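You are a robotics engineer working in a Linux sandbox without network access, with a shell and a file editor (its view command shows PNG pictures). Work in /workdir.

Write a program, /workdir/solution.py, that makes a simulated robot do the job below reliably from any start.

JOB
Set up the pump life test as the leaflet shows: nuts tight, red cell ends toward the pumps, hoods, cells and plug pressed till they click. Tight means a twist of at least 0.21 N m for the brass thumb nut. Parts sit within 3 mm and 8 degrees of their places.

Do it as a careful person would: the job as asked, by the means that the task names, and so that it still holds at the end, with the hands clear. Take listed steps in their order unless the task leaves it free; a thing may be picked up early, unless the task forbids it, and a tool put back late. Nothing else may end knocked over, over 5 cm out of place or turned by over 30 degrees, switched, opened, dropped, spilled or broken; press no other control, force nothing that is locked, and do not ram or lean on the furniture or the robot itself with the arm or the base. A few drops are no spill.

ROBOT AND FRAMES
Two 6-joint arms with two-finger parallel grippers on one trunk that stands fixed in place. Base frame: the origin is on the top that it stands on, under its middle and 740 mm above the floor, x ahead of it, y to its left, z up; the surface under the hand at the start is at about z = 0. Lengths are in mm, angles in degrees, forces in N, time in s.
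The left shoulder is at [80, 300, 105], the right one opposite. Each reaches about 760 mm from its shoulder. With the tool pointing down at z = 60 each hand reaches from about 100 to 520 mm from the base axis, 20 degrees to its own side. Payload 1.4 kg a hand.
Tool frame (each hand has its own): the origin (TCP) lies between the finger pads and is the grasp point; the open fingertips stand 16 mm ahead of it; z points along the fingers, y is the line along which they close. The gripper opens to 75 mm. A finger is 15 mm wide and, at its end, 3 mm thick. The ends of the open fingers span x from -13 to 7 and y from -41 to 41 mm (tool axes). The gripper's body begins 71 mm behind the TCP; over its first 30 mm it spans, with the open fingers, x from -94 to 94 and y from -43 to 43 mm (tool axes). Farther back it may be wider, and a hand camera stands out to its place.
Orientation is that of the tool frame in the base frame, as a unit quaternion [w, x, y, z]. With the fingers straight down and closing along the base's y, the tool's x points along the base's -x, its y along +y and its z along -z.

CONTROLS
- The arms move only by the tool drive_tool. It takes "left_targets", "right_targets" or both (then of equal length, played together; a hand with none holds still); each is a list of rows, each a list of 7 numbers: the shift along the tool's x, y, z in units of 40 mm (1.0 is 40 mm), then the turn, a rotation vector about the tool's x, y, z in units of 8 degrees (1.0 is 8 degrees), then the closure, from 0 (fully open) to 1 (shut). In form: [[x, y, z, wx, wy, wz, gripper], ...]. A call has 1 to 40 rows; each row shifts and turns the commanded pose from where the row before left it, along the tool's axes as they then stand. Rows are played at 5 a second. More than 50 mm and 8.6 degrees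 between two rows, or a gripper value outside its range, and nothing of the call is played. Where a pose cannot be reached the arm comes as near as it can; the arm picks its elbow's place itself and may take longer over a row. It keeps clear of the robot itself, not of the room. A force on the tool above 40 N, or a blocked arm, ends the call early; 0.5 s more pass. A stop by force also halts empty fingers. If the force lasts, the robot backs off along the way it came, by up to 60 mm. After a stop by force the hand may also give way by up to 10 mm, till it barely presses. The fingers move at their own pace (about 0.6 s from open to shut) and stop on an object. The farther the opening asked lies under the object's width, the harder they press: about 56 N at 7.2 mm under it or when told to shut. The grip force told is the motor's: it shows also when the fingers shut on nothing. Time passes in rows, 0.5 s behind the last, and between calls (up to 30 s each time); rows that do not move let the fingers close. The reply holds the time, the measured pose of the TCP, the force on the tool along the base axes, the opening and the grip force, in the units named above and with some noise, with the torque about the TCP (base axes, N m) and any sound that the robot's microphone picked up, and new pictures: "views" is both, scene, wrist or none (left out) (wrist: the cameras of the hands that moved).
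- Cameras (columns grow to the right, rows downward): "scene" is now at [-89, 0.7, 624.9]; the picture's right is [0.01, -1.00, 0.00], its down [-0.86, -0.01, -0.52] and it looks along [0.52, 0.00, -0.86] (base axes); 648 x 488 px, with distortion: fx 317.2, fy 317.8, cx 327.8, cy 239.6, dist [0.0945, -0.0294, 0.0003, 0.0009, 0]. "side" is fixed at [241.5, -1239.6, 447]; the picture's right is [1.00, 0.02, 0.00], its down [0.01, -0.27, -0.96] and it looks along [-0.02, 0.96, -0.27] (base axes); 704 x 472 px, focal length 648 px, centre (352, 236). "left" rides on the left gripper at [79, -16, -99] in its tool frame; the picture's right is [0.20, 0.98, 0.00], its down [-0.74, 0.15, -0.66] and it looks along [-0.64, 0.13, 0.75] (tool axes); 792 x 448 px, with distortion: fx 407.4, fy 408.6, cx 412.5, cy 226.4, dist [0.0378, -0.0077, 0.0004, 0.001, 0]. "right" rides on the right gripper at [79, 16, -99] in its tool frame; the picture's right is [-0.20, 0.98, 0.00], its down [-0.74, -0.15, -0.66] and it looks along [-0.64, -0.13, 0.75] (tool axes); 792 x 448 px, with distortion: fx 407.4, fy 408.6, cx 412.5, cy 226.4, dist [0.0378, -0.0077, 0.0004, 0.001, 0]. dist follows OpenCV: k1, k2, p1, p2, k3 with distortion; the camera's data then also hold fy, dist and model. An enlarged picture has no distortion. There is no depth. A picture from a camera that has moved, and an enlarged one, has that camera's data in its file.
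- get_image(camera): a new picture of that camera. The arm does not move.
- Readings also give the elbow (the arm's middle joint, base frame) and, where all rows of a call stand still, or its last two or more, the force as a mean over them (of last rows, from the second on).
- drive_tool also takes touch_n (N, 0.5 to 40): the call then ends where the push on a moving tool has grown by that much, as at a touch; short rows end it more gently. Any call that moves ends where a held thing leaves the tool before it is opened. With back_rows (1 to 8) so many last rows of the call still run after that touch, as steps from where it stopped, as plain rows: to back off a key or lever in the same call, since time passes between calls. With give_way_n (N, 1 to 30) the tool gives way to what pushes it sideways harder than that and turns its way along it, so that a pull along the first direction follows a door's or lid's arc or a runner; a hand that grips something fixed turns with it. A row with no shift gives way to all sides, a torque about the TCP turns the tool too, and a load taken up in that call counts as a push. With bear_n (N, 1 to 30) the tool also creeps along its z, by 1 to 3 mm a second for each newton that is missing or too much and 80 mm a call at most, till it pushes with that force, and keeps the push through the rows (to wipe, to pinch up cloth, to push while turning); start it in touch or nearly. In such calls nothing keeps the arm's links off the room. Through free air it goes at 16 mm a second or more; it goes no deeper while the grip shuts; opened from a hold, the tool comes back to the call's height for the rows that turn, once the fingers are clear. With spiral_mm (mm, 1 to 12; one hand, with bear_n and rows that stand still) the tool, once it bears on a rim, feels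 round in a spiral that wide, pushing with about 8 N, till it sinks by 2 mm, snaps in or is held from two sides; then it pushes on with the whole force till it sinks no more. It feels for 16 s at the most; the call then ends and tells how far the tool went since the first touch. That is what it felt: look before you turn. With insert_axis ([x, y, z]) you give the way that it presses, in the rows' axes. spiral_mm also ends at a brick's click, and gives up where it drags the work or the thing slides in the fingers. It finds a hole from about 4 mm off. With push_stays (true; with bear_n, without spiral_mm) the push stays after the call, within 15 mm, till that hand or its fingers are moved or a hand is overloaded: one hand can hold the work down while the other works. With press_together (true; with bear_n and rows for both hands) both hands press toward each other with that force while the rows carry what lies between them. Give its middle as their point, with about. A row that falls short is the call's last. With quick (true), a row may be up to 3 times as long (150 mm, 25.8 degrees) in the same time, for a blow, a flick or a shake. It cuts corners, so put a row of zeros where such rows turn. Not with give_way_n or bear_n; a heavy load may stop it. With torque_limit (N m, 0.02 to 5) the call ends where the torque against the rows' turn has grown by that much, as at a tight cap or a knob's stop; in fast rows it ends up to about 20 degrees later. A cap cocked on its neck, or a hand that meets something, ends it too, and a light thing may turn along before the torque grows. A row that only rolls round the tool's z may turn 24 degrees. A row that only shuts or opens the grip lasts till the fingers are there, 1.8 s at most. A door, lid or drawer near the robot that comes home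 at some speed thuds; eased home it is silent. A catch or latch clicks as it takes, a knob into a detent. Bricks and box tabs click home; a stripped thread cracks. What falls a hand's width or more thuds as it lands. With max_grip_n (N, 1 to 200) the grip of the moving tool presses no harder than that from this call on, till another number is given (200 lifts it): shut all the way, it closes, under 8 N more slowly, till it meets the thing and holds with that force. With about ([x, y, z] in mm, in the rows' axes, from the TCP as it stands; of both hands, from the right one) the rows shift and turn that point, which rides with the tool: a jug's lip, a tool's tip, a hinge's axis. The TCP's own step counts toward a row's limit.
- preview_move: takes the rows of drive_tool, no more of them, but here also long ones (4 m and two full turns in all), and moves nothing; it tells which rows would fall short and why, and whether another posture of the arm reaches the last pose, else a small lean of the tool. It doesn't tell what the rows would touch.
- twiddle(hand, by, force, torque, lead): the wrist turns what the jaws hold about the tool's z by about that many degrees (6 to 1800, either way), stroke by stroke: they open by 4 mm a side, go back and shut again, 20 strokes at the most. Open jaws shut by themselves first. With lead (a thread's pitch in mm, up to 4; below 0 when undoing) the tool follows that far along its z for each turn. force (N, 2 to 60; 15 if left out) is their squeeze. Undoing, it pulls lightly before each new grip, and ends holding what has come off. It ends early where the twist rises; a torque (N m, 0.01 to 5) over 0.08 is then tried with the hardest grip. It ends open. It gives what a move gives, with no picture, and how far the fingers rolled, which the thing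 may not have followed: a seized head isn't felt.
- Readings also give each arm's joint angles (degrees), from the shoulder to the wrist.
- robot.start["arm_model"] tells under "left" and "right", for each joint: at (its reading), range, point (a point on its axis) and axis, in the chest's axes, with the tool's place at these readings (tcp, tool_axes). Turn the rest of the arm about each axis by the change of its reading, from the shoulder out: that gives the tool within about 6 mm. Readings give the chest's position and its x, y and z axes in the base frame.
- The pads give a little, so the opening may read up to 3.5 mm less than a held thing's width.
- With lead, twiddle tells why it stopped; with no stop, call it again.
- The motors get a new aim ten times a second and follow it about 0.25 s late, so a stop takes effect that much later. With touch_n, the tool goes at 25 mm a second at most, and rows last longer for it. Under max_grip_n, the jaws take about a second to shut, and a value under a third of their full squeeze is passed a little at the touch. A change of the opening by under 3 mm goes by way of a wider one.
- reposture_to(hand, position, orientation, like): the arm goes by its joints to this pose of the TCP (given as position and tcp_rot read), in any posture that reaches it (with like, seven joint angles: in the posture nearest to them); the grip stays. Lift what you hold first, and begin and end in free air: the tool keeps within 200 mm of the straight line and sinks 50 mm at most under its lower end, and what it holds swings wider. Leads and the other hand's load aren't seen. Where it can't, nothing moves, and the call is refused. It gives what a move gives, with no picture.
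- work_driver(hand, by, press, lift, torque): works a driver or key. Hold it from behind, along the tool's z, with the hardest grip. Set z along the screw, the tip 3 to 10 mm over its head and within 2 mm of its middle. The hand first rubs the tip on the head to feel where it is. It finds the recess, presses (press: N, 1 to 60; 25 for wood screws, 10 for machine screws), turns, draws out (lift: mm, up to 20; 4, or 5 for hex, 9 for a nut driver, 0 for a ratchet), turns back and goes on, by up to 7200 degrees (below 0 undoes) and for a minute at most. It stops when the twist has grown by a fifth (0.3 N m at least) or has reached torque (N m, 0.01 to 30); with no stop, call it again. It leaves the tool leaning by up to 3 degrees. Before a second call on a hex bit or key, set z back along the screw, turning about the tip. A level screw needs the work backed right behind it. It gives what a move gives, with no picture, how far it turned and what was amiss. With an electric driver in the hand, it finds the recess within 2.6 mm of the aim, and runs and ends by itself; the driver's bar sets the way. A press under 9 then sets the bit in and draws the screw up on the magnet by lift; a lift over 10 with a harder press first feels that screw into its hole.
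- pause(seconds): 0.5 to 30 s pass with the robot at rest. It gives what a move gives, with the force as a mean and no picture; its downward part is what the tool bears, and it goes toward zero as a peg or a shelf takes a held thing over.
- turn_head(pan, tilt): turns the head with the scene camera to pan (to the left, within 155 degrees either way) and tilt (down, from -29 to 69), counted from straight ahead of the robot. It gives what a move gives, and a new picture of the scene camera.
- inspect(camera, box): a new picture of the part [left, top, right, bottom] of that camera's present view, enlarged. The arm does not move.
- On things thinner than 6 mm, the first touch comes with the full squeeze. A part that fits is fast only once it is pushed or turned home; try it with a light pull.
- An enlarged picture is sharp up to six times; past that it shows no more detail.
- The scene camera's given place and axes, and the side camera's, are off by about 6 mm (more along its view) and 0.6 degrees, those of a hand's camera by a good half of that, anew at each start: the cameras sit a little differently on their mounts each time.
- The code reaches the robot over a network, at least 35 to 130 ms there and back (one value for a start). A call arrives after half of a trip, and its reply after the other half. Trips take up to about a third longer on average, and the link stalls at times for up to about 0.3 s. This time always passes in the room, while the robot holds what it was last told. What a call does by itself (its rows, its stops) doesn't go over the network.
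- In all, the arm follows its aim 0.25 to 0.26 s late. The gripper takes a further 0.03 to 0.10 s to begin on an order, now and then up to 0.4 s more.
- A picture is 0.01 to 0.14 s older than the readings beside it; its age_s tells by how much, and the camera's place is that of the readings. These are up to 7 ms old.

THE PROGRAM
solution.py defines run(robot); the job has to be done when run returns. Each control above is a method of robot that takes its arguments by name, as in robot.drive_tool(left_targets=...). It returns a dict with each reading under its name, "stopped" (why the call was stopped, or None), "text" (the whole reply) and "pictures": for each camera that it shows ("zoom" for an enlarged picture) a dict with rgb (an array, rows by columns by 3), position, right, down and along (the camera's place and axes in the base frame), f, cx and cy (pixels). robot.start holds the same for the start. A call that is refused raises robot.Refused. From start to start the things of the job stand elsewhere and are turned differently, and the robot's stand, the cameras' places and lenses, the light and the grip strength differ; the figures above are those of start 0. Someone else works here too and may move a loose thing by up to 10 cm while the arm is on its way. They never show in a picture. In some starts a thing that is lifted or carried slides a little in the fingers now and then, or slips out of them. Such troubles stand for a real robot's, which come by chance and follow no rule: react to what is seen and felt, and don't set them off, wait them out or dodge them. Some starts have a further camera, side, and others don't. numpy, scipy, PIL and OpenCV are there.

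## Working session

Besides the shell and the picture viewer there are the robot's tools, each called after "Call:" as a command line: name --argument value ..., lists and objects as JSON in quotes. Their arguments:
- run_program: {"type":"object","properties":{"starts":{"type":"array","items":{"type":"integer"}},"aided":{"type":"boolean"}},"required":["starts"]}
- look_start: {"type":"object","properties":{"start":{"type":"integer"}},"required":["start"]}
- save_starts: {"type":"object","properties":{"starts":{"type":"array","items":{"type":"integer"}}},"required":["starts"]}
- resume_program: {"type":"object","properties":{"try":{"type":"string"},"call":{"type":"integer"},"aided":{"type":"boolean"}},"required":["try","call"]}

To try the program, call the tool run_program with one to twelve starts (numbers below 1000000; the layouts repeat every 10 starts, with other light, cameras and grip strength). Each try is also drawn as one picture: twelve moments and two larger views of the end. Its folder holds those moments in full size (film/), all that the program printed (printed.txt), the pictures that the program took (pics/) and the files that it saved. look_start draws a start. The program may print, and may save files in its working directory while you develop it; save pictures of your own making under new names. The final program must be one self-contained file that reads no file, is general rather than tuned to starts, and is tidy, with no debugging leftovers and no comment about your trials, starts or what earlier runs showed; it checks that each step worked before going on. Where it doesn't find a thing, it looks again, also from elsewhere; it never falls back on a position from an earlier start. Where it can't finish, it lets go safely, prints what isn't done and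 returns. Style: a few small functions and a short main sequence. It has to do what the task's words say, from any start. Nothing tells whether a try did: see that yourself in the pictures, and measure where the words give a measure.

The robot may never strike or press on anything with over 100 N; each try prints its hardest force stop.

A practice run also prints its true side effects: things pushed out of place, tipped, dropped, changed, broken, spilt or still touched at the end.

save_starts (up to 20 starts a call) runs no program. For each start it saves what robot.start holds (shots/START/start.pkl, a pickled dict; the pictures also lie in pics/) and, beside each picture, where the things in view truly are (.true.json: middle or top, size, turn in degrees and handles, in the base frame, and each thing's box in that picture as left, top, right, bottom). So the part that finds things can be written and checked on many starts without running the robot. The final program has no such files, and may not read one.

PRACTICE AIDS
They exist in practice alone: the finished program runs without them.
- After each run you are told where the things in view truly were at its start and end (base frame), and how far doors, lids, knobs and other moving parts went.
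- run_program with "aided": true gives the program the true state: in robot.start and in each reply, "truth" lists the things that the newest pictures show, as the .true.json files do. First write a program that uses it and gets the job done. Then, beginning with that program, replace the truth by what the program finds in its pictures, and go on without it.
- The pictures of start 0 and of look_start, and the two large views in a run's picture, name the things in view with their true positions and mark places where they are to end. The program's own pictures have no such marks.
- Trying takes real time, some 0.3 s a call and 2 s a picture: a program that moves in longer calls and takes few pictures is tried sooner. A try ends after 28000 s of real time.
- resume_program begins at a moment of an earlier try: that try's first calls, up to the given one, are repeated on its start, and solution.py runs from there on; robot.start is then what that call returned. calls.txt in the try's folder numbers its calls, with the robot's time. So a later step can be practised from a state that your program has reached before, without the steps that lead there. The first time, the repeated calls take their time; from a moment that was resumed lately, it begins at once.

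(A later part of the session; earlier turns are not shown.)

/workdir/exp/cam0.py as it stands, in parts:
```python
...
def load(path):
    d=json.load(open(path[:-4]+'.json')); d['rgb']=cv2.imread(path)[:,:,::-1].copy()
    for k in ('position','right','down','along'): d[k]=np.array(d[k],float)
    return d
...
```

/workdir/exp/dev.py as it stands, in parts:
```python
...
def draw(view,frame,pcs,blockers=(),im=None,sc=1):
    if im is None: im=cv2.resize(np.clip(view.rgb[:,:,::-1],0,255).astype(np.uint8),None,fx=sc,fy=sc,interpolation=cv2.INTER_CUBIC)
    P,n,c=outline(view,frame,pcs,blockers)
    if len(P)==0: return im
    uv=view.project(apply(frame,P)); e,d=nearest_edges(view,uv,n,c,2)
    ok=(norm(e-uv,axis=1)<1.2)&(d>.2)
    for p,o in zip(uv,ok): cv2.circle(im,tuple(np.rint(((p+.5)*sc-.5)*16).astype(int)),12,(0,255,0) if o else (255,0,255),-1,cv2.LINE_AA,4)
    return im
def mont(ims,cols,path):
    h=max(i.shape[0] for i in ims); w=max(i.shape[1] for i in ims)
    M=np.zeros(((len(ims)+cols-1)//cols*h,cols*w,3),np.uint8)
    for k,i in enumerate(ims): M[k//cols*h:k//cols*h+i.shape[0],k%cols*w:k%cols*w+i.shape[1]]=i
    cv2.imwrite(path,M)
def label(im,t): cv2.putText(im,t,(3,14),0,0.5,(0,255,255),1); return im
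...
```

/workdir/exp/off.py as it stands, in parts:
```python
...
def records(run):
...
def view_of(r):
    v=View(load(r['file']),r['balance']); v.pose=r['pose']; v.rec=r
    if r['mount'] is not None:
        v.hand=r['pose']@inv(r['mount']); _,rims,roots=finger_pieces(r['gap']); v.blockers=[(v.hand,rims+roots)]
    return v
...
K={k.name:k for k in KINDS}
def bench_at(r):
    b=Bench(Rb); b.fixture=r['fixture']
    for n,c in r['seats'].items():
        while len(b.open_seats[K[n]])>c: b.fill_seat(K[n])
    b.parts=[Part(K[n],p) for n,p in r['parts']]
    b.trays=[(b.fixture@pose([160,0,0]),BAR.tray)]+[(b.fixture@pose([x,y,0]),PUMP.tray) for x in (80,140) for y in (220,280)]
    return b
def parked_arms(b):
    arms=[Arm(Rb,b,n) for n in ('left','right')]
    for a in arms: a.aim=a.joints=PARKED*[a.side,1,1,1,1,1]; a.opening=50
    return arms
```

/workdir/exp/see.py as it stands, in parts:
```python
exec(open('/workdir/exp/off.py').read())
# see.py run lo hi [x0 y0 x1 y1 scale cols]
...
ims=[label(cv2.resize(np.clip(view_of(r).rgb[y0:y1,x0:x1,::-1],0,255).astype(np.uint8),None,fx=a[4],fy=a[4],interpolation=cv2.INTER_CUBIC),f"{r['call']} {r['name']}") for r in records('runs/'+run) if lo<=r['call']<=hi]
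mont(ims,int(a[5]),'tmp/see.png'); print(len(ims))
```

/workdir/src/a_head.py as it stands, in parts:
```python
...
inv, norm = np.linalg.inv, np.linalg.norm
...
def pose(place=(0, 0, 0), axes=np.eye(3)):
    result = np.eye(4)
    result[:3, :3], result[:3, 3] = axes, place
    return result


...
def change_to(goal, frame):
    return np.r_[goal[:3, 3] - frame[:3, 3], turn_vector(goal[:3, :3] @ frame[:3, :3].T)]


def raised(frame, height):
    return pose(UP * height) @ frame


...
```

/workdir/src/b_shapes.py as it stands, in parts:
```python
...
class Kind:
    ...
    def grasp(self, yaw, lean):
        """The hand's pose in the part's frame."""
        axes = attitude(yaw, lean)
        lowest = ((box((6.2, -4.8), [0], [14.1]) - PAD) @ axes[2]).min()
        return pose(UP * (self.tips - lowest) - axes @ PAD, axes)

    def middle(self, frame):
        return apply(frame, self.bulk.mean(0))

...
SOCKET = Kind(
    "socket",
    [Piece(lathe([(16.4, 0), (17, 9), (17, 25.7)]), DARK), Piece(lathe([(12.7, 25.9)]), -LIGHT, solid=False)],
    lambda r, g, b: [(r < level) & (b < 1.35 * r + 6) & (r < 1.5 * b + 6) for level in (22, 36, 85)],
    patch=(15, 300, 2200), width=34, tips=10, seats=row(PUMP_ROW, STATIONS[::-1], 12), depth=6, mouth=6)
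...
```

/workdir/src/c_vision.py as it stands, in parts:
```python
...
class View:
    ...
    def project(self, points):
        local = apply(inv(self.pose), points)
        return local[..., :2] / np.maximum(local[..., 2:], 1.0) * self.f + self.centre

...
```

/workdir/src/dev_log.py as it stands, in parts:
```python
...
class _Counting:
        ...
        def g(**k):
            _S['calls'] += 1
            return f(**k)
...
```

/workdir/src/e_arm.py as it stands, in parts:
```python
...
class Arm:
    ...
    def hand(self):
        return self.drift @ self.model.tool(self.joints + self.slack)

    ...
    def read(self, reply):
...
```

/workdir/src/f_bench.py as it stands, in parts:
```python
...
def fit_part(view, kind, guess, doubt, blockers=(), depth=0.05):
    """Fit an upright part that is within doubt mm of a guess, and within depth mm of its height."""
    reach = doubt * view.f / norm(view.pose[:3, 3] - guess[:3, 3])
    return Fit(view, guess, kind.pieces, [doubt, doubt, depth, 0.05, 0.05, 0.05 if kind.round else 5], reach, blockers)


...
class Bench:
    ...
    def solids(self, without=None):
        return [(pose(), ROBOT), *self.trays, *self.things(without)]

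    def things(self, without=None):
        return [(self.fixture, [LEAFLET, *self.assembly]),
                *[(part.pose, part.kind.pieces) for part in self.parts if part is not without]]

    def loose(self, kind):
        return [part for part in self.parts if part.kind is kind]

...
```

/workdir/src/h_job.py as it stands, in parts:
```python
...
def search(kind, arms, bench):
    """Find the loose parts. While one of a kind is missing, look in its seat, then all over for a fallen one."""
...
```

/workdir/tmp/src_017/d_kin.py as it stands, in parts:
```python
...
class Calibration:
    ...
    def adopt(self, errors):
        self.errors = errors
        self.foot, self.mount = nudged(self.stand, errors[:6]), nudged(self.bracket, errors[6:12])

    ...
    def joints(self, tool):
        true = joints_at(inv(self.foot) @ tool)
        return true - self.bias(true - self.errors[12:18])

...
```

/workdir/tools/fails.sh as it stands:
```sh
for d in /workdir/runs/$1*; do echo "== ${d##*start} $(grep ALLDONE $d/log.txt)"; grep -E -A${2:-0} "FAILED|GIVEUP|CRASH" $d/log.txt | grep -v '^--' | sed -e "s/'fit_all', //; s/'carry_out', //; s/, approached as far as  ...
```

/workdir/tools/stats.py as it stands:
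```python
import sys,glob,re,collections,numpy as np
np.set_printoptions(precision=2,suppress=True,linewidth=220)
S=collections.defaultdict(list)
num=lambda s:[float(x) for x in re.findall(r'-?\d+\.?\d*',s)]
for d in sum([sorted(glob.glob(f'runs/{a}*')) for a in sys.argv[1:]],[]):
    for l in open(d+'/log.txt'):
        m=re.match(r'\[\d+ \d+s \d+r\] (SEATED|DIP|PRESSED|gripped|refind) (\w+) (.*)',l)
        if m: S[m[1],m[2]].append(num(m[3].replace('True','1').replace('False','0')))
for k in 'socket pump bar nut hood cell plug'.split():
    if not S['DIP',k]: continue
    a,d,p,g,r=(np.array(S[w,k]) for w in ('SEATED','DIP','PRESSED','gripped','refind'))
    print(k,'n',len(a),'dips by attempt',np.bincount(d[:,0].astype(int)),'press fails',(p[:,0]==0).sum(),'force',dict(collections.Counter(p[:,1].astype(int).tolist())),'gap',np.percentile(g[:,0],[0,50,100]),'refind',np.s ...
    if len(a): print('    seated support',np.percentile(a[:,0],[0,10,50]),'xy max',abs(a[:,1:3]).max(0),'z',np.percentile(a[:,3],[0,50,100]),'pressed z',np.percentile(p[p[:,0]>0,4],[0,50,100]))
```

```bash
cd /workdir && cp -r src tmp/src_019 && cat > exp/ends.py <<'E'
import sys,glob,cv2,numpy as np
ims=[]
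for d in sorted(glob.glob(f'/workdir/runs/{sys.argv[1]}*')):
    f=max(glob.glob(d+'/pics/*_zoom.png'),key=lambda p:int(p.split('/')[-1].split('_')[0]))
    im=cv2.imread(f); h,w=im.shape[:2]; im=im[int(h*.08):int(h*.85)]; im=cv2.resize(im,(500,int(500*im.shape[0]/w)),interpolation=cv2.INTER_AREA)
    cv2.putText(im,d.split('start')[1],(3,16),0,.6,(0,255,255),2); ims.append(im)
h=max(i.shape[0] for i in ims); M=np.zeros(((len(ims)+3)//4*h,2000,3),np.uint8)
for k,i in enumerate(ims): M[k//4*h:k//4*h+i.shape[0],k%4*500:k%4*500+500]=i
cv2.imwrite('/workdir/tmp/ends.png',M)
E
python3 exp/ends.py 019; python3 tools/stats.py 019 | cut -c1-220; bash tools/fails.sh 019 | grep -v "ALLDONE {}"; for d in runs/019*; do grep -A1 STALL $d/log.txt | grep -v '^--' | cut -d' ' -f4- | paste - - | awk '{print $2, $0}' | sed 's/STALL.*DIP//' | cut -c1-80; done
```

```text
socket n 40 dips by attempt [40  1] press fails 0 force {5: 41} gap [32.  32.8 33.1] refind [0.5  0.54 0.56 0.59 0.59 0.6 ]
    seated support [0.44 0.46 0.56] xy max [1.31 1.43] z [-1.04 -0.11  1.26] pressed z [-1.97 -0.05  1.37]
pump n 40 dips by attempt [40  1] press fails 0 force {5: 39, 13: 1} gap [23.1 23.5 23.8] refind [0.82 0.82 0.83 0.83 0.83 0.84]
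    seated support [0.78 0.81 0.85] xy max [1.77 1.15] z [-1.38  0.26  2.07] pressed z [-1.86 -0.39  2.93]
bar n 10 dips by attempt [10  2] press fails 0 force {5: 10} gap [41.3 41.6 41.8] refind [0.93 0.94 0.94 0.94 0.94 0.95]
    seated support [0.92 0.93 0.94] xy max [0.86 2.17] z [1.31 1.73 2.02] pressed z [0.17 0.53 1.16]
nut n 20 dips by attempt [20] press fails 0 force {5: 32} gap [26.4 26.7 27.1] refind [0.49 0.6  0.64 0.65 0.66 0.71]
    seated support [0.58 0.62 0.67] xy max [1.18 0.81] z [-1.61 -0.79  0.34] pressed z [-2.04 -0.9   0.46]
hood n 40 dips by attempt [40] press fails 0 force {5: 41} gap [27.6 27.9 28.2] refind [0.64 0.65 0.66 0.67 0.7  0.71]
    seated support [0.46 0.6  0.72] xy max [1.77 0.73] z [-0.72 -0.09  1.41] pressed z [-3.41 -1.45 -0.08]
cell n 40 dips by attempt [40] press fails 0 force {13: 34, 9: 6, 5: 20} gap [12.9 13.2 18.4] refind [0.59 0.61 0.64 0.66 0.67 0.68]
    seated support [0.73 0.75 0.77] xy max [0.75 0.16] z [0.11 0.6  1.77] pressed z [-1.46 -0.66  1.12]
plug n 10 dips by attempt [10] press fails 0 force {13: 10} gap [20.8 20.9 21.1] refind [1. 1. 1. 1. 1. 1.]
    seated support [0.98 0.99 1.  ] xy max [0.1  0.24] z [0.34 0.51 0.58] pressed z [-0.86 -0.41 -0.08]
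[195 214s 227r] FAILED no socket can be gripped [next_move]
[210 214s 240r] FAILED no socket can be gripped [next_move]
[479 714s 606r] FAILED the nut is no longer where it was [take, refind]
[93 92s 116r] FAILED the socket is no longer where it was [take, refind]
2.09  socket 0 3.79 [-0.34  0.54  2.21  0.06 -0.06 -0.12]
2.61  pump 0 5.43 [-1.39  1.65 14.57  0.92  0.29 -0.26]
2.03  pump 0 4.82 [-2.21  1.29 15.18  0.34  0.6  -0.03]
1.95  hood 0 4.19 [ 0.83  0.36  0.81 -0.45 -0.32  0.06]
1.67  hood 0 4.69 [ 0.79 -0.38  0.31 -0.4   0.59 -0.26]
1.22  socket 0 5.08 [0.76 0.44 0.92 0.16 0.46 0.22]
-5.16  bar 0 -5.25 [ 1.65 -3.53 30.25 -1.08 -0.32 -0.28]
1.96  bar 1 7.14 [ 0.1   0.36 17.86  0.54  1.07  0.02]
2.41  nut 0 5.67 [ 0.39  1.03 12.33 -0.69  0.58 -0.18]
1.72  hood 0 4.63 [ 0.21 -0.11  0.37 -0.36  0.25  0.09]
2.63  pump 0 5.3 [-1.61  0.78 14.7   0.22  0.76  0.1 ]
-5.08  bar 0 -4.68 [ 0.72 -2.46 29.68 -0.92 -0.21 -0.19]
1.93  bar 1 5.24 [-0.48  1.05 19.76  0.59  0.6  -0.08]
1.59  hood 0 3.9 [ 0.63 -0.32  1.1  -0.41 -0.09 -0.03]
2.61  hood 0 5.25 [ 0.68  1.02 -0.25 -0.44  0.13  0.01]
1.03  cell 0 6.25 [-0.08  0.08  6.75 -0.85  0.03  0.01]
2.56  cell 0 6.29 [ 0.68 -1.96  6.71 -1.03  0.09 -0.17]
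0.92  cell 0 6.52 [-0.14  0.49  6.48  0.77  0.03  0.  ]
2.38 STALL 2.38 [-0.26  0.18 -2.38  0.06  0.13  0.12]	   REPLY {'heard': 'snap'}
0.5  cell 0 4.78 [-0.73  0.18  8.22  0.59  0.07  0.04]
-0.04  cell 0 4.29 [-0.47 -1.36  8.71 -0.42  0.09  0.12]
1.09  bar 0 6.79 [-0.24  0.73 18.21  1.04  0.95 -0.09]
2.87  hood 0 4.37 [ 0.93  0.08  0.63 -0.4  -0.02  0.17]
1.58  hood 0 4.95 [ 0.08 -0.08  0.05 -0.3   0.25 -0.1 ]
2.27  cell 0 3.93 [-1.51 -2.62  9.07 -0.91  0.34  0.01]
-1.54  pump 0 2.78 [-0.83  0.02 17.22  0.17  0.08 -0.11]
2.66  pump 0 5.43 [-0.64  0.12 14.57  0.32  0.46 -0.07]
1.22  bar 0 3.89 [-0.44  0.85 21.11  0.14  0.77 -0.03]
1.46 STALL 1.46 [ 0.59  0.4  -1.49  0.37 -0.05  0.04]	   REPLY {'heard': 'snap'}
1.14  cell 0 5.82 [-0.43 -0.9   7.18 -0.64  0.43 -0.01]
0.95  socket 0 0.87 [ 1.06 -1.31  5.13 -0.09  0.24  0.14]
2.78  socket 1 5.7 [-0.69  1.4   0.3   1.16  0.57  0.08]
-0.23  pump 0 1.41 [ 2.41 -2.81 18.59 -0.25 -0.5  -0.05]
2.96  pump 1 6.34 [-1.81  0.16 13.66  0.66  0.69 -0.27]
2.34  pump 0 5.7 [-0.98  0.9  14.3   0.46  0.56  0.02]
0.78 STALL 0.78 [ 0.59 -0.05 -0.78  0.28 -0.09  0.01]	   REPLY {'heard': 'snap'}
1.48  hood 0 5.06 [ 1.21  0.38 -0.06 -0.6   0.02  0.03]
2.53  cell 0 5.68 [-0.73 -0.52  7.32 -0.64  0.23  0.02]
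1.13  cell 0 7.32 [0.44 0.84 5.68 1.83 0.38 0.05]
-0.08  hood 0 3.79 [ 0.07  0.56  1.21 -0.46 -0.08  0.14]
0.28  cell 0 4.22 [ 0.96 -0.61  8.78 -0.5  -0.13 -0.2 ]
2.67  cell 0 6.85 [-0.21 -0.33  6.15 -0.85  0.16 -0.16]
-0.34  socket 0 4.11 [-0.01  0.7   1.89  0.25  0.21  0.01]
1.82  bar 0 4.53 [ 0.18 -1.48 20.47 -0.51  0.44 -0.14]
2.99  nut 0 7.39 [ 0.37 -0.95 10.61  0.99  0.82 -0.1 ]
2.16  nut 0 6.28 [ 0.77  0.01 11.72 -0.47  1.04  0.03]
2.33  hood 0 5.07 [-1.1  -1.21 -0.07 -0.83  0.5  -0.15]
2.25  cell 0 4.18 [ 0.05 -0.16  8.82  0.5  -0.15  0.04]
```

View /workdir/tmp/ends.png

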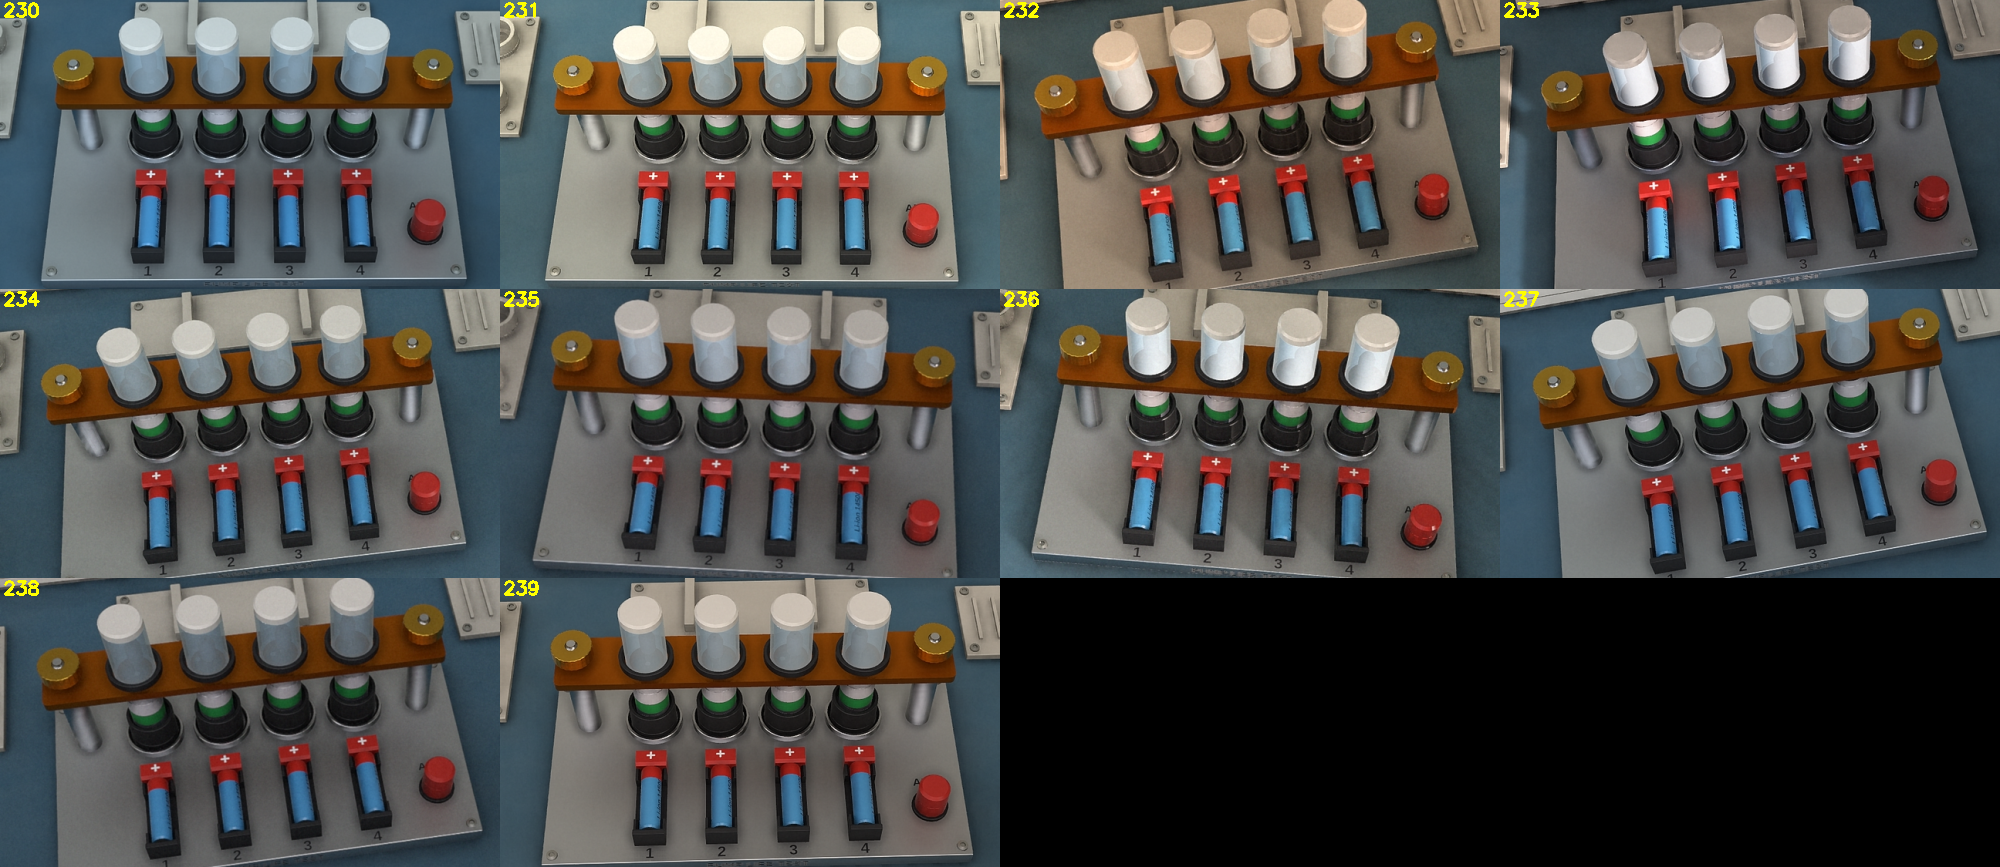

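```bash
cd /workdir && sed -n '/^\[17[0-9] /,/^\[260 /p' runs/019_start231/log.txt | grep -E "may|parts|MOVE|FAILED|REPLY|refind|gripped" | cut -c1-150 | head -60; grep -B3 -A8 "FAILED" runs/019_start235/log.txt runs/019_start236/log.txt | grep -E "refind|parts|MOVE" | cut -d' ' -f4- | cut -c1-150;  grep -E "MOVE nut|refind nut" runs/019_start235/log.txt | cut -c1-150; grep -E "MOVE socket|refind socket" runs/019_start236/log.txt | cut -c1-150
```

```text
[183 214s 219r] parts [('socket', 138, 325), ('pump', 342, 261), ('pump', 402, 321), ('pump', 402, 261), ('pump', 342, 321), ('bar', 422, 41), ('nut',
[184 214s 220r] may left [138.43 326.23  24.86] [ 43.   -18.06  51.31 -18.44  -3.22  22.46] True False
[185 214s 221r] may left [139.32 328.32  24.61] [ 47.63  -1.24  46.57 -15.66  -6.59  16.43] True False
[186 214s 222r] may left [117.85 108.72  25.4 ] [-74.45 -26.53  51.21 -46.28   5.75  12.98] True True
[187 214s 222r] may left [118.58 107.47  25.08] [-72.36 -15.89  43.7  -39.65   2.97  11.4 ] True True
[188 214s 223r] may right [118.89 100.85  25.4 ] [ 80.81  20.39   7.13 -48.82  -0.26  -5.94] True True
[189 214s 223r] may left [221.28 267.85  25.4 ] [-16.   -31.62  53.68 -36.97  17.    42.97] True True
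[190 214s 224r] may left [222.25 269.26  25.08] [ -9.01 -23.47  49.16 -35.76   6.34  22.62] True True
[191 214s 224r] may right [221.72 264.33  24.79] [ 75.1   49.07 -32.91 -54.73  -7.98 -12.43] True True
[192 214s 225r] may left [ 223.89 -160.85   25.4 ] [-70.45  38.58 -21.18 -39.86  -1.34  -4.67] True True
[193 214s 226r] may left [ 224.26 -162.25   25.08] [-70.77  52.36 -46.43 -18.35  -0.48  -4.84] True True
[194 214s 226r] may right [ 221.28 -167.15   25.4 ] [ 39.48 -21.85  49.79 -48.22  -1.92  -9.23] True True
[195 214s 227r] may right [ 250.85 -298.89   25.4 ] [  2.65 -26.08  52.24 -45.5   -5.43 -16.67] True True
[195 214s 227r] FAILED no socket can be gripped ['fit_all', 'next_move']
[198 214s 233r] parts [('socket', 138, 325), ('pump', 402, 261), ('pump', 402, 321), ('pump', 342, 261), ('pump', 342, 321), ('bar', 422, 41), ('nut',
[199 214s 234r] may left [138.42 326.24  24.86] [ 42.85 -18.01  51.28 -18.45  -3.18  22.31] True False
[200 214s 234r] may left [139.32 328.33  24.61] [ 47.45  -1.19  46.52 -15.65  -6.54  16.32] True False
[201 214s 236r] may left [117.85 108.72  25.4 ] [-74.45 -26.53  51.21 -46.28   5.75  12.98] True True
[202 214s 236r] may left [118.58 107.47  25.08] [-72.36 -15.89  43.7  -39.65   2.97  11.4 ] True True
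[203 214s 236r] may right [118.89 100.85  25.4 ] [ 80.81  20.39   7.13 -48.82  -0.26  -5.94] True True
[204 214s 237r] may left [221.28 267.85  25.4 ] [-16.   -31.62  53.68 -36.97  17.    42.97] True True
[205 214s 237r] may left [222.25 269.26  25.08] [ -9.01 -23.47  49.16 -35.76   6.34  22.62] True True
[206 214s 237r] may right [221.72 264.33  24.79] [ 75.1   49.07 -32.91 -54.73  -7.98 -12.43] True True
[207 214s 238r] may left [ 223.89 -160.85   25.4 ] [-70.45  38.58 -21.18 -39.86  -1.34  -4.67] True True
[208 214s 239r] may left [ 224.26 -162.25   25.08] [-70.77  52.36 -46.43 -18.35  -0.48  -4.84] True True
[209 214s 239r] may right [ 221.28 -167.15   25.4 ] [ 39.48 -21.85  49.79 -48.22  -1.92  -9.23] True True
[210 214s 240r] may right [ 250.85 -298.89   25.4 ] [  2.65 -26.08  52.24 -45.5   -5.43 -16.67] True True
[210 214s 240r] FAILED no socket can be gripped ['fit_all', 'next_move']
[213 214s 245r] parts [('socket', 138, 325), ('pump', 342, 261), ('pump', 402, 261), ('pump', 402, 321), ('pump', 342, 321), ('bar', 422, 41), ('nut',
[214 214s 247r] may left [139.55 328.33  24.61] [ 45.29  -0.55  45.97 -15.5   -5.9   15.09] True True
[215 214s 247r] may left [117.85 108.72  25.4 ] [-74.45 -26.53  51.21 -46.28   5.75  12.98] True True
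[216 214s 248r] may left [118.58 107.47  25.08] [-72.36 -15.89  43.7  -39.65   2.97  11.4 ] True True
[217 214s 248r] may right [118.89 100.85  25.4 ] [ 80.81  20.39   7.13 -48.82  -0.26  -5.94] True True
[218 214s 249r] may left [120.   101.37  24.61] [-79.75  25.13  14.13  -9.65   6.06 -10.48] True True
[219 214s 249r] may left [221.28 267.85  25.4 ] [-16.   -31.62  53.68 -36.97  17.    42.97] True True
[220 214s 249r] may left [222.25 269.26  25.08] [ -9.01 -23.47  49.16 -35.76   6.34  22.62] True True
[221 214s 250r] may right [221.72 264.33  24.79] [ 75.1   49.07 -32.91 -54.73  -7.98 -12.43] True True
[222 214s 250r] may left [226.82 273.15  24.61] [ 18.99   8.82  36.95 -20.81 -16.85  36.19] True True
[223 214s 250r] may left [ 223.89 -160.85   25.4 ] [-70.45  38.58 -21.18 -39.86  -1.34  -4.67] True True
[224 214s 251r] may left [ 224.26 -162.25   25.08] [-70.77  52.36 -46.43 -18.35  -0.48  -4.84] True True
[225 214s 251r] may right [ 221.28 -167.15   25.4 ] [ 39.48 -21.85  49.79 -48.22  -1.92  -9.23] True True
[226 214s 252r] may right [ 250.85 -298.89   25.4 ] [  2.65 -26.08  52.24 -45.5   -5.43 -16.67] True True
[226 214s 252r] MOVE socket left False 6.24 [137.9  325.09   0.  ] [225. 270.   0.] lean -30.0
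[230 239s 256r] refind socket 0.73 90.64 moved [ 0.47  0.31  0.    0.    0.   -0.3 ] z 0.45
[233 244s 258r] gripped socket 32.7 37.6 [-0.18 -1.34  0.6  -0.32  0.16  0.01]
[249 262s 278r] parts [('socket', 224, 270), ('pump', 402, 261), ('pump', 342, 261), ('pump', 402, 321), ('pump', 342, 321), ('bar', 422, 41), ('nut',
[250 262s 278r] may left [219.72 268.47  25.4 ] [-15.31 -33.04  54.41 -37.89  15.17  36.64] True True
[251 262s 279r] may left [221.05 269.07  25.08] [ -8.73 -23.66  49.22 -34.75   8.02  31.5 ] True True
[252 262s 279r] may right [221.33 264.11  24.79] [ 73.85  48.05 -30.85 -56.74  -1.24  -4.25] True True
[252 262s 279r] MOVE socket left True 1.75 [223.64 270.24   0.  ] [301.52 116.04  12.  ] lean 12.0
[256 270s 283r] refind socket 0.71 94.36 moved [-0.16  0.03  0.01  0.    0.   -0.47] z 0.31
[259 274s 285r] gripped socket 32.3 37.7 [-0.73  0.36  0.35  0.07  0.25  0.11]
refind nut 0.49 39.79 moved [-1.35 -0.54 -0.    0.    0.    0.23] z -2.56
FAILED the nut is no longer where it was ['fit_all', 'carry_out', 'take', 'refind']
parts [('nut', 375, -310), ('hood', 363, -165), ('hood', 205, -154), ('hood', 130, -221), ('hood', 112, -57), ('cell', 453, -147), ('cell', 453, -285)
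MOVE nut right True 3.02 [ 374.93 -309.59    0.  ] [353.26 -77.49  87.  ] lean -0.0
refind socket 0.5 67.36 moved [-0.59  0.62  0.01 -0.   -0.   -0.16] z -2.82
FAILED the socket is no longer where it was ['fit_all', 'carry_out', 'take', 'refind']
parts [('socket', 234, 283), ('socket', 113, 82), ('socket', 165, 241), ('socket', 259, 197), ('pump', 390, 215), ('pump', 450, 215), ('pump', 390, 27
[377 499s 456r] MOVE nut left True 5.11 [ 108.7  -150.21    0.  ] [354.24 170.51  87.  ] lean -0.0
[381 518s 461r] refind nut 0.87 70.76 moved [ 0.55 -0.83  0.   -0.    0.    0.34] z 0.11
[475 706s 602r] MOVE nut right True 3.0 [ 375.02 -309.72    0.  ] [353.26 -77.49  87.  ] lean -0.0
[479 714s 606r] refind nut 0.49 39.79 moved [-1.35 -0.54 -0.    0.    0.    0.23] z -2.56
[487 724s 614r] MOVE nut right True 3.02 [ 374.93 -309.59    0.  ] [353.26 -77.49  87.  ] lean -0.0
[491 731s 618r] refind nut 0.6 47.9 moved [-1.12 -0.47 -0.    0.    0.    0.27] z -2.36
[89 82s 111r] MOVE socket left True 1.73 [259.21 196.8    0.  ] [346.66 -79.06  12.  ] lean 22.0
[93 92s 116r] refind socket 0.5 67.36 moved [-0.59  0.62  0.01 -0.   -0.   -0.16] z -2.82
[110 102s 130r] MOVE socket left True 1.74 [112.91  81.8    0.  ] [346.66 -79.06  12.  ] lean 22.0
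[114 114s 135r] refind socket 0.56 76.66 moved [ 0.59  0.49  0.01 -0.   -0.    0.02] z -2.77
[143 146s 167r] MOVE socket left True 1.11 [259.24 196.79   0.  ] [347.18 -29.07  12.  ] lean 22.0
[147 156s 171r] refind socket 0.54 73.14 moved [-0.68  0.58  0.01  0.   -0.    0.09] z -2.88
[175 189s 204r] MOVE socket left True 1.03 [233.92 283.23   0.  ] [347.7   20.93  12.  ] lean 22.0
[179 197s 207r] refind socket 0.71 96.0 moved [-0.93  0.4   0.01  0.   -0.    0.18] z 0.4
[202 225s 235r] MOVE socket left True 2.49 [164.6 240.9   0. ] [348.22  70.93  12.  ] lean -0.0
[206 233s 238r] refind socket 0.7 94.97 moved [-0.68 -0.02  0.    0.   -0.    0.2 ] z 0.27
```

```bash
cd /workdir && cat > exp/ref1.py <<'E'
exec(open('/workdir/exp/off.py').read())
ims=[]
for s,call,kn in ((236,93,'socket'),(236,114,'socket'),(236,179,'socket'),(235,479,'nut'),(235,491,'nut'),(235,381,'nut')):
    r=[r for r in records(f'runs/019_start{s}') if r['call']==call][0]; b=bench_at(r); v=view_of(r); k=K[kn]
    p=min(b.loose(k),key=lambda p:norm(p.pose[:2,3]-v.hand[:2,3]))
    f=fit_part(v,k,p.pose,4,b.things(p)); g=fit_part(v,k,p.pose,4,b.things(p),depth=4); print(s,call,f.support,g.support,change_to(g.pose,f.pose))
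    for ff in (f,g):
        im=draw(v,ff.pose,k.pieces,sc=3); c=(v.project(k.middle(f.pose))*3).astype(int)
        ims.append(label(im[c[1]-165:c[1]+165,c[0]-165:c[0]+165].copy(),f'{s} {call}'))
mont(ims,6,'tmp/see.png')
E
python3 exp/ref1.py
```

```text
236 93 0.49543737035960916 0.49220700706196024 [ 2.15 -0.32 -2.73  0.    0.    0.  ]
236 114 0.5637460004263555 0.6405374570137666 [ 1.22 -2.37 -3.19 -0.    0.    0.  ]
236 179 0.7058823529411765 0.6911764705882353 [-0.33 -0.2   0.4  -0.    0.    0.  ]
235 479 0.4821145371327554 0.7414752597469878 [ 1.83 -0.31 -2.69 -0.   -0.   -0.  ]
235 491 0.597483440558417 0.7479933474937797 [ 1.27 -0.99 -2.45 -0.   -0.    0.  ]
235 381 0.873014584499572 0.8750918950467841 [-0.1  -0.03  0.15 -0.    0.    0.  ]
```

View /workdir/tmp/see.png

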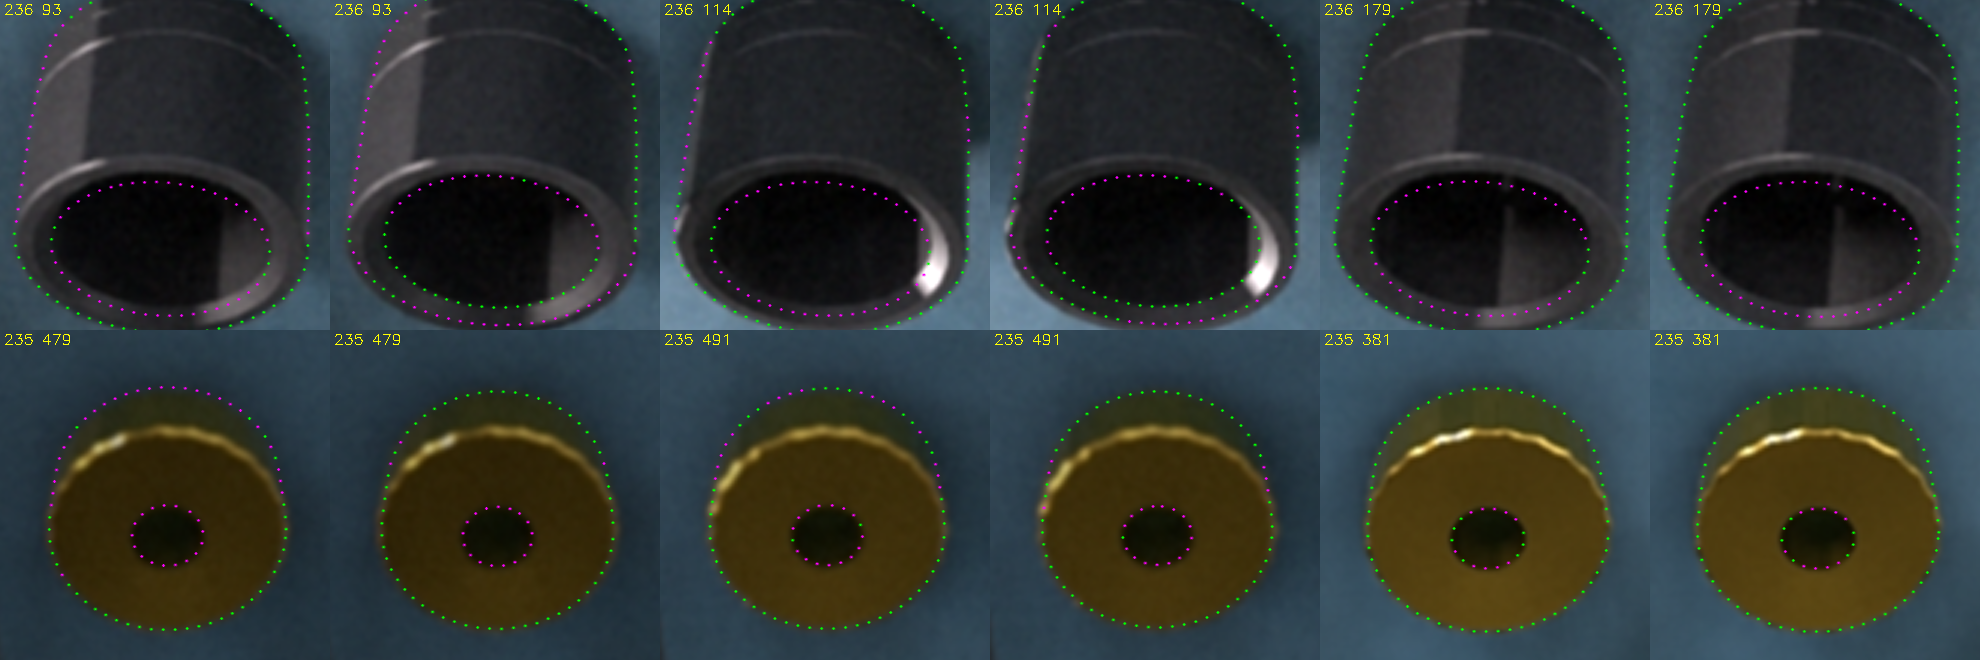

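```bash
cd /workdir && cat > exp/foot1.py <<'E'
exec(open('/workdir/exp/off.py').read())
r=[r for r in records('runs/019_start231') if r['call']==230][0]; b=bench_at(r); arms=parked_arms(b)
S=pickle.load(open('runs/019_start231/states.pkl','rb')); s=S[min(S)]
for a,d in zip(arms,s['arms']): a.model.adopt(d['errors']); print(d['errors'][:6],d['errors'][12:18])
p=b.loose(SOCKET)[0]; k=SOCKET
for a,leans,yaws in ((arms[0],(-10,-15,-22,-26,-30,-36,-42),range(-30,100,15)),(arms[1],(32,40,46,50,55),range(45,130,15))):
  print(a.name,list(yaws))
  for lean in leans:
    line='%4d '%lean
    for yaw in yaws:
        h=pose(p.pose[:3,3])@k.grasp(yaw,lean); way=[a.model.joints(raised(h,z)) for z in (0,12,24)]
        room=a.room(way,42,b.solids(p),table=-4).min(0)
        line+='| L%3.0f R%3.0f(%2d) S%3.0f '%(min(map(leeway,way)),room[:-1].min(),room[:-1].argmin(),room[-1])
    print(line)
E
python3 exp/foot1.py
```

```text
[ 3.3  -2.79 -0.71  0.06 -1.38  0.05] [ 0.54  0.24  0.71 -1.06 -1.82  0.39]
[-3.47 -2.31 -1.76 -0.04 -0.94  0.02] [ 0.19  0.36 -0.51 -1.23 -1.12  0.01]
left [-30, -15, 0, 15, 30, 45, 60, 75, 90]
 -10 | L 17 R 14( 1) S-27 | L 17 R 14( 1) S-38 | L 18 R 14( 1) S-43 | L 18 R 14( 1) S-39 | L 18 R 14(18) S-29 | L 17 R 14(18) S-16 | L 17 R 14(18) S -2 | L 17 R 14(16) S -7 | L 16 R  5(16) S-24 
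 -15 | L 16 R 14( 1) S-27 | L 16 R 10(49) S-34 | L 17 R 10(49) S-36 | L 17 R 14( 1) S-32 | L 17 R 14(18) S-23 | L 17 R 14(18) S-13 | L 16 R 14(18) S -1 | L 16 R 14(18) S -3 | L 16 R  9(16) S-18 
 -22 | L 15 R -4(49) S-24 | L 15 R -8(49) S-27 | L 15 R-10(49) S-26 | L 15 R 12(49) S-22 | L 15 R 14(18) S-15 | L 15 R 14(18) S -7 | L 15 R 14(18) S  1 | L 15 R 14(18) S  1 | L 15 R 14( 9) S -9 
 -26 | L 14 R-10(49) S-22 | L 14 R-12(49) S-22 | L 14 R-22(49) S-20 | L 14 R  9(49) S-16 | L 14 R 14(18) S-11 | L 14 R 14(18) S -4 | L 14 R 14(18) S  3 | L 15 R 14(18) S  3 | L 15 R 14(18) S -5 
 -30 | L 14 R-15(49) S-19 | L 13 R-15(49) S-18 | L 13 R-29(49) S-15 | L 12 R  2(49) S-11 | L 12 R 14(18) S -6 | L 13 R 14(18) S -0 | L 13 R 14(18) S  5 | L 14 R 14(18) S  5 | L 14 R 14(12) S -4 
 -36 | L 12 R-20(49) S-14 | L 11 R-23(49) S-12 | L 11 R-37(49) S -8 | L 11 R  0(49) S -4 | L 11 R 11(12) S  0 | L 11 R 11(29) S  5 | L 12 R 11(29) S  9 | L 13 R 11(29) S  8 | L 14 R 10(13) S -1 
 -42 | L 11 R-25(49) S-10 | L 10 R-33(49) S -6 | L  9 R-42(49) S -2 | L  8 R -0(12) S  2 | L  9 R -0(12) S  6 | L  9 R -0(12) S  9 | L 10 R -0(12) S 12 | L 11 R -0(12) S 12 | L 13 R -0(12) S  3 
right [45, 60, 75, 90, 105, 120]
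  32 | L-91 R 30( 0) S-35 | L-91 R 30( 0) S-31 | L-91 R 30( 0) S-16 | L-91 R 30( 0) S-21 | L-91 R 30( 0) S-35 | L-91 R 30( 0) S-35 
  40 | L-91 R 30( 0) S-32 | L-91 R 30( 0) S-41 | L-91 R 30( 0) S-19 | L-91 R 30( 0) S-24 | L-91 R 30( 0) S-41 | L-91 R 28(12) S-30 
  46 | L-91 R 30( 0) S-26 | L 43 R-25(16) S-69 | L 51 R-17(16) S-51 | L 51 R -8(15) S-40 | L 44 R  3(15) S-47 | L-91 R 30( 0) S-23 
  50 | L-91 R-27(16) S-60 | L 54 R-27(16) S-67 | L 61 R-17(16) S-47 | L 61 R -7(15) S-43 | L 54 R  3(14) S-46 | L 37 R -3(46) S-43 
  55 | L 50 R-31(16) S-68 | L 61 R-29(16) S-63 | L 64 R-16(16) S-42 | L 68 R -6(15) S-46 | L 64 R -0(46) S-44 | L 50 R-16(46) S-38 
```

```bash
cd /workdir && cat > tools/holds.py <<'E'
import sys,glob,re,collections,numpy as np
np.set_printoptions(precision=2,suppress=True,linewidth=220)
num=lambda s:[float(x) for x in re.findall(r'-?\d+\.?\d*',s)]
S=collections.defaultdict(list)
for d in sum([sorted(glob.glob(f'runs/{a}*')) for a in sys.argv[1:]],[]):
    for l in open(d+'/log.txt'):
        m=re.search(r'\] hold (\w+) (\d) (.*)',l)
        if m:
            v=np.array(num(m[3])).reshape(3,5); c=v[int(m[2])]; S[m[1]].append(c)
            if int(m[2]) or abs(c[1:4]).max()>2.2 or abs(c[4])>2 or c[0]<0.35: print(d[5:],l.split(']')[0],m[1],m[2],c,v[:,0])
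for k,v in S.items(): v=np.array(v); print(k,len(v),'min',v[:,0].min(),np.median(v,0),v.std(0))
E
python3 tools/holds.py 017 018 019 | cut -c1-170; grep -l "left the tool" runs/0*/log.txt | tr '\n' ' '; grep -B1 "slipped out" runs/0*/log.txt | grep FAILED | cut -c1-100
```

```text
017_start221 [449 647s 572r nut 0 [ 0.3  -0.12  0.15 -0.01  0.02] [0.3  0.29 0.35]
017_start221 [461 663s 585r nut 0 [ 0.33 -0.15  0.22 -0.02  0.03] [0.33 0.32 0.34]
017_start223 [113 163s 158r socket 1 [ 0.63  0.25  0.18  1.75 -0.34] [0.51 0.63 0.62]
017_start223 [700 1202s 938r hood 0 [ 0.27  0.08  0.52 -0.03  0.01] [0.27 0.32 0.44]
017_start224 [431 641s 539r nut 1 [ 0.99 -0.6  -0.25  1.23  0.18] [0.84 0.99 0.99]
017_start225 [669 1098s 878r hood 1 [ 0.76 -1.41 -0.33  2.14  0.8 ] [0.64 0.76 0.76]
017_start226 [229 353s 323r pump 1 [ 0.9   5.    0.05 11.88 -0.56] [0.23 0.9  0.92]
017_start226 [909 1338s 1141r cell 0 [ 0.34 -1.97  0.1  -0.26  0.25] [0.34 0.41 0.55]
017_start227 [656 1129s 870r hood 2 [ 0.67  7.42 -2.6   1.09 14.64] [0.28 0.4  0.67]
017_start227 [682 1171s 901r hood 1 [ 0.74  0.72  0.01 -1.08  0.61] [0.58 0.74 0.74]
017_start228 [301 487s 411r bar 0 [ 0.89  1.61 -0.03  2.69  0.06] [0.89 0.89 0.89]
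017_start228 [666 1114s 883r hood 0 [ 0.34  0.2  -0.22 -0.12  0.38] [0.34 0.33 0.42]
018_start220 [576 904s 563r nut 1 [ 0.68 -0.88 -0.46  1.75  0.23] [0.41 0.68 0.71]
019_start230 [320 436s 403r pump 2 [ 0.87  0.8   0.25  9.53 -2.04] [0.15 0.66 0.87]
019_start231 [264 282s 294r socket 2 [ 0.78 -0.61 -0.14 -0.41 -3.43] [0.45 0.56 0.78]
019_start235 [166 200s 207r socket 1 [ 0.59 -0.08  0.17  1.05 -0.39] [0.46 0.59 0.61]
019_start237 [168 191s 205r socket 1 [ 0.68  0.24  0.34  1.66 -0.22] [0.51 0.68 0.6 ]
019_start237 [706 1076s 886r hood 1 [ 0.48  0.27  0.39 -1.71  0.46] [0.35 0.48 0.49]
019_start238 [634 974s 799r hood 1 [ 0.54  0.94 -0.36 -0.77  0.45] [0.39 0.54 0.55]
019_start238 [667 1023s 838r hood 0 [ 0.33  0.45 -0.02 -0.04  0.3 ] [0.33 0.35 0.46]
019_start238 [695 1064s 873r hood 0 [ 0.26 -0.34 -0.8  -0.22  0.57] [0.26 0.32 0.36]
socket 93 min 0.38 [ 0.56  0.03  0.02 -0.23 -0.29] [0.08 0.44 0.12 0.36 0.44]
pump 91 min 0.53 [ 0.91  0.12  0.13 -0.07  0.3 ] [0.06 0.68 0.18 1.6  0.31]
bar 31 min 0.73 [ 0.79  0.06 -0.01 -0.02 -0.04] [0.06 0.53 0.06 0.6  0.43]
nut 62 min 0.3 [ 0.73 -0.32 -0.15  0.03  0.11] [0.19 0.41 0.25 0.28 0.11]
hood 83 min 0.26 [ 0.56  0.16 -0.09 -0.19  0.46] [0.13 0.89 0.38 0.37 1.58]
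cell 109 min 0.34 [ 0.88 -0.01  0.01 -0.05  0.01] [0.19 0.41 0.17 0.08 0.19]
plug 18 min 0.63 [ 0.81 -0.11 -0.14 -0.01  0.01] [0.07 0.31 0.13 0.07 0.03]
runs/009_start102/log.txt runs/015_start200/log.txt runs/015_start201/log.txt runs/017_start220/log.txt runs/017_start221/log.txt runs/017_start222/log.txt runs/017_start223/log.txt runs/017_start224/log.txt runs/017_start225/log.txt runs/017_start226/log.txt runs/017_start227/log.txt runs/017_start228/log.txt runs/018_start220/log.txt runs/019_start230/log.txt runs/019_start232/log.txt runs/019_start233/log.txt runs/019_start235/log.txt runs/019_start237/log.txt runs/019_start238/log.txt runs/019_start239/log.txt runs/017_start220/log.txt:[292 439s 371r] FAILED a part slipped out of the fingers ['fit_all', 'carr
runs/017_start222/log.txt:[198 304s 275r] FAILED a part slipped out of the fingers ['fit_all', 'carr
```

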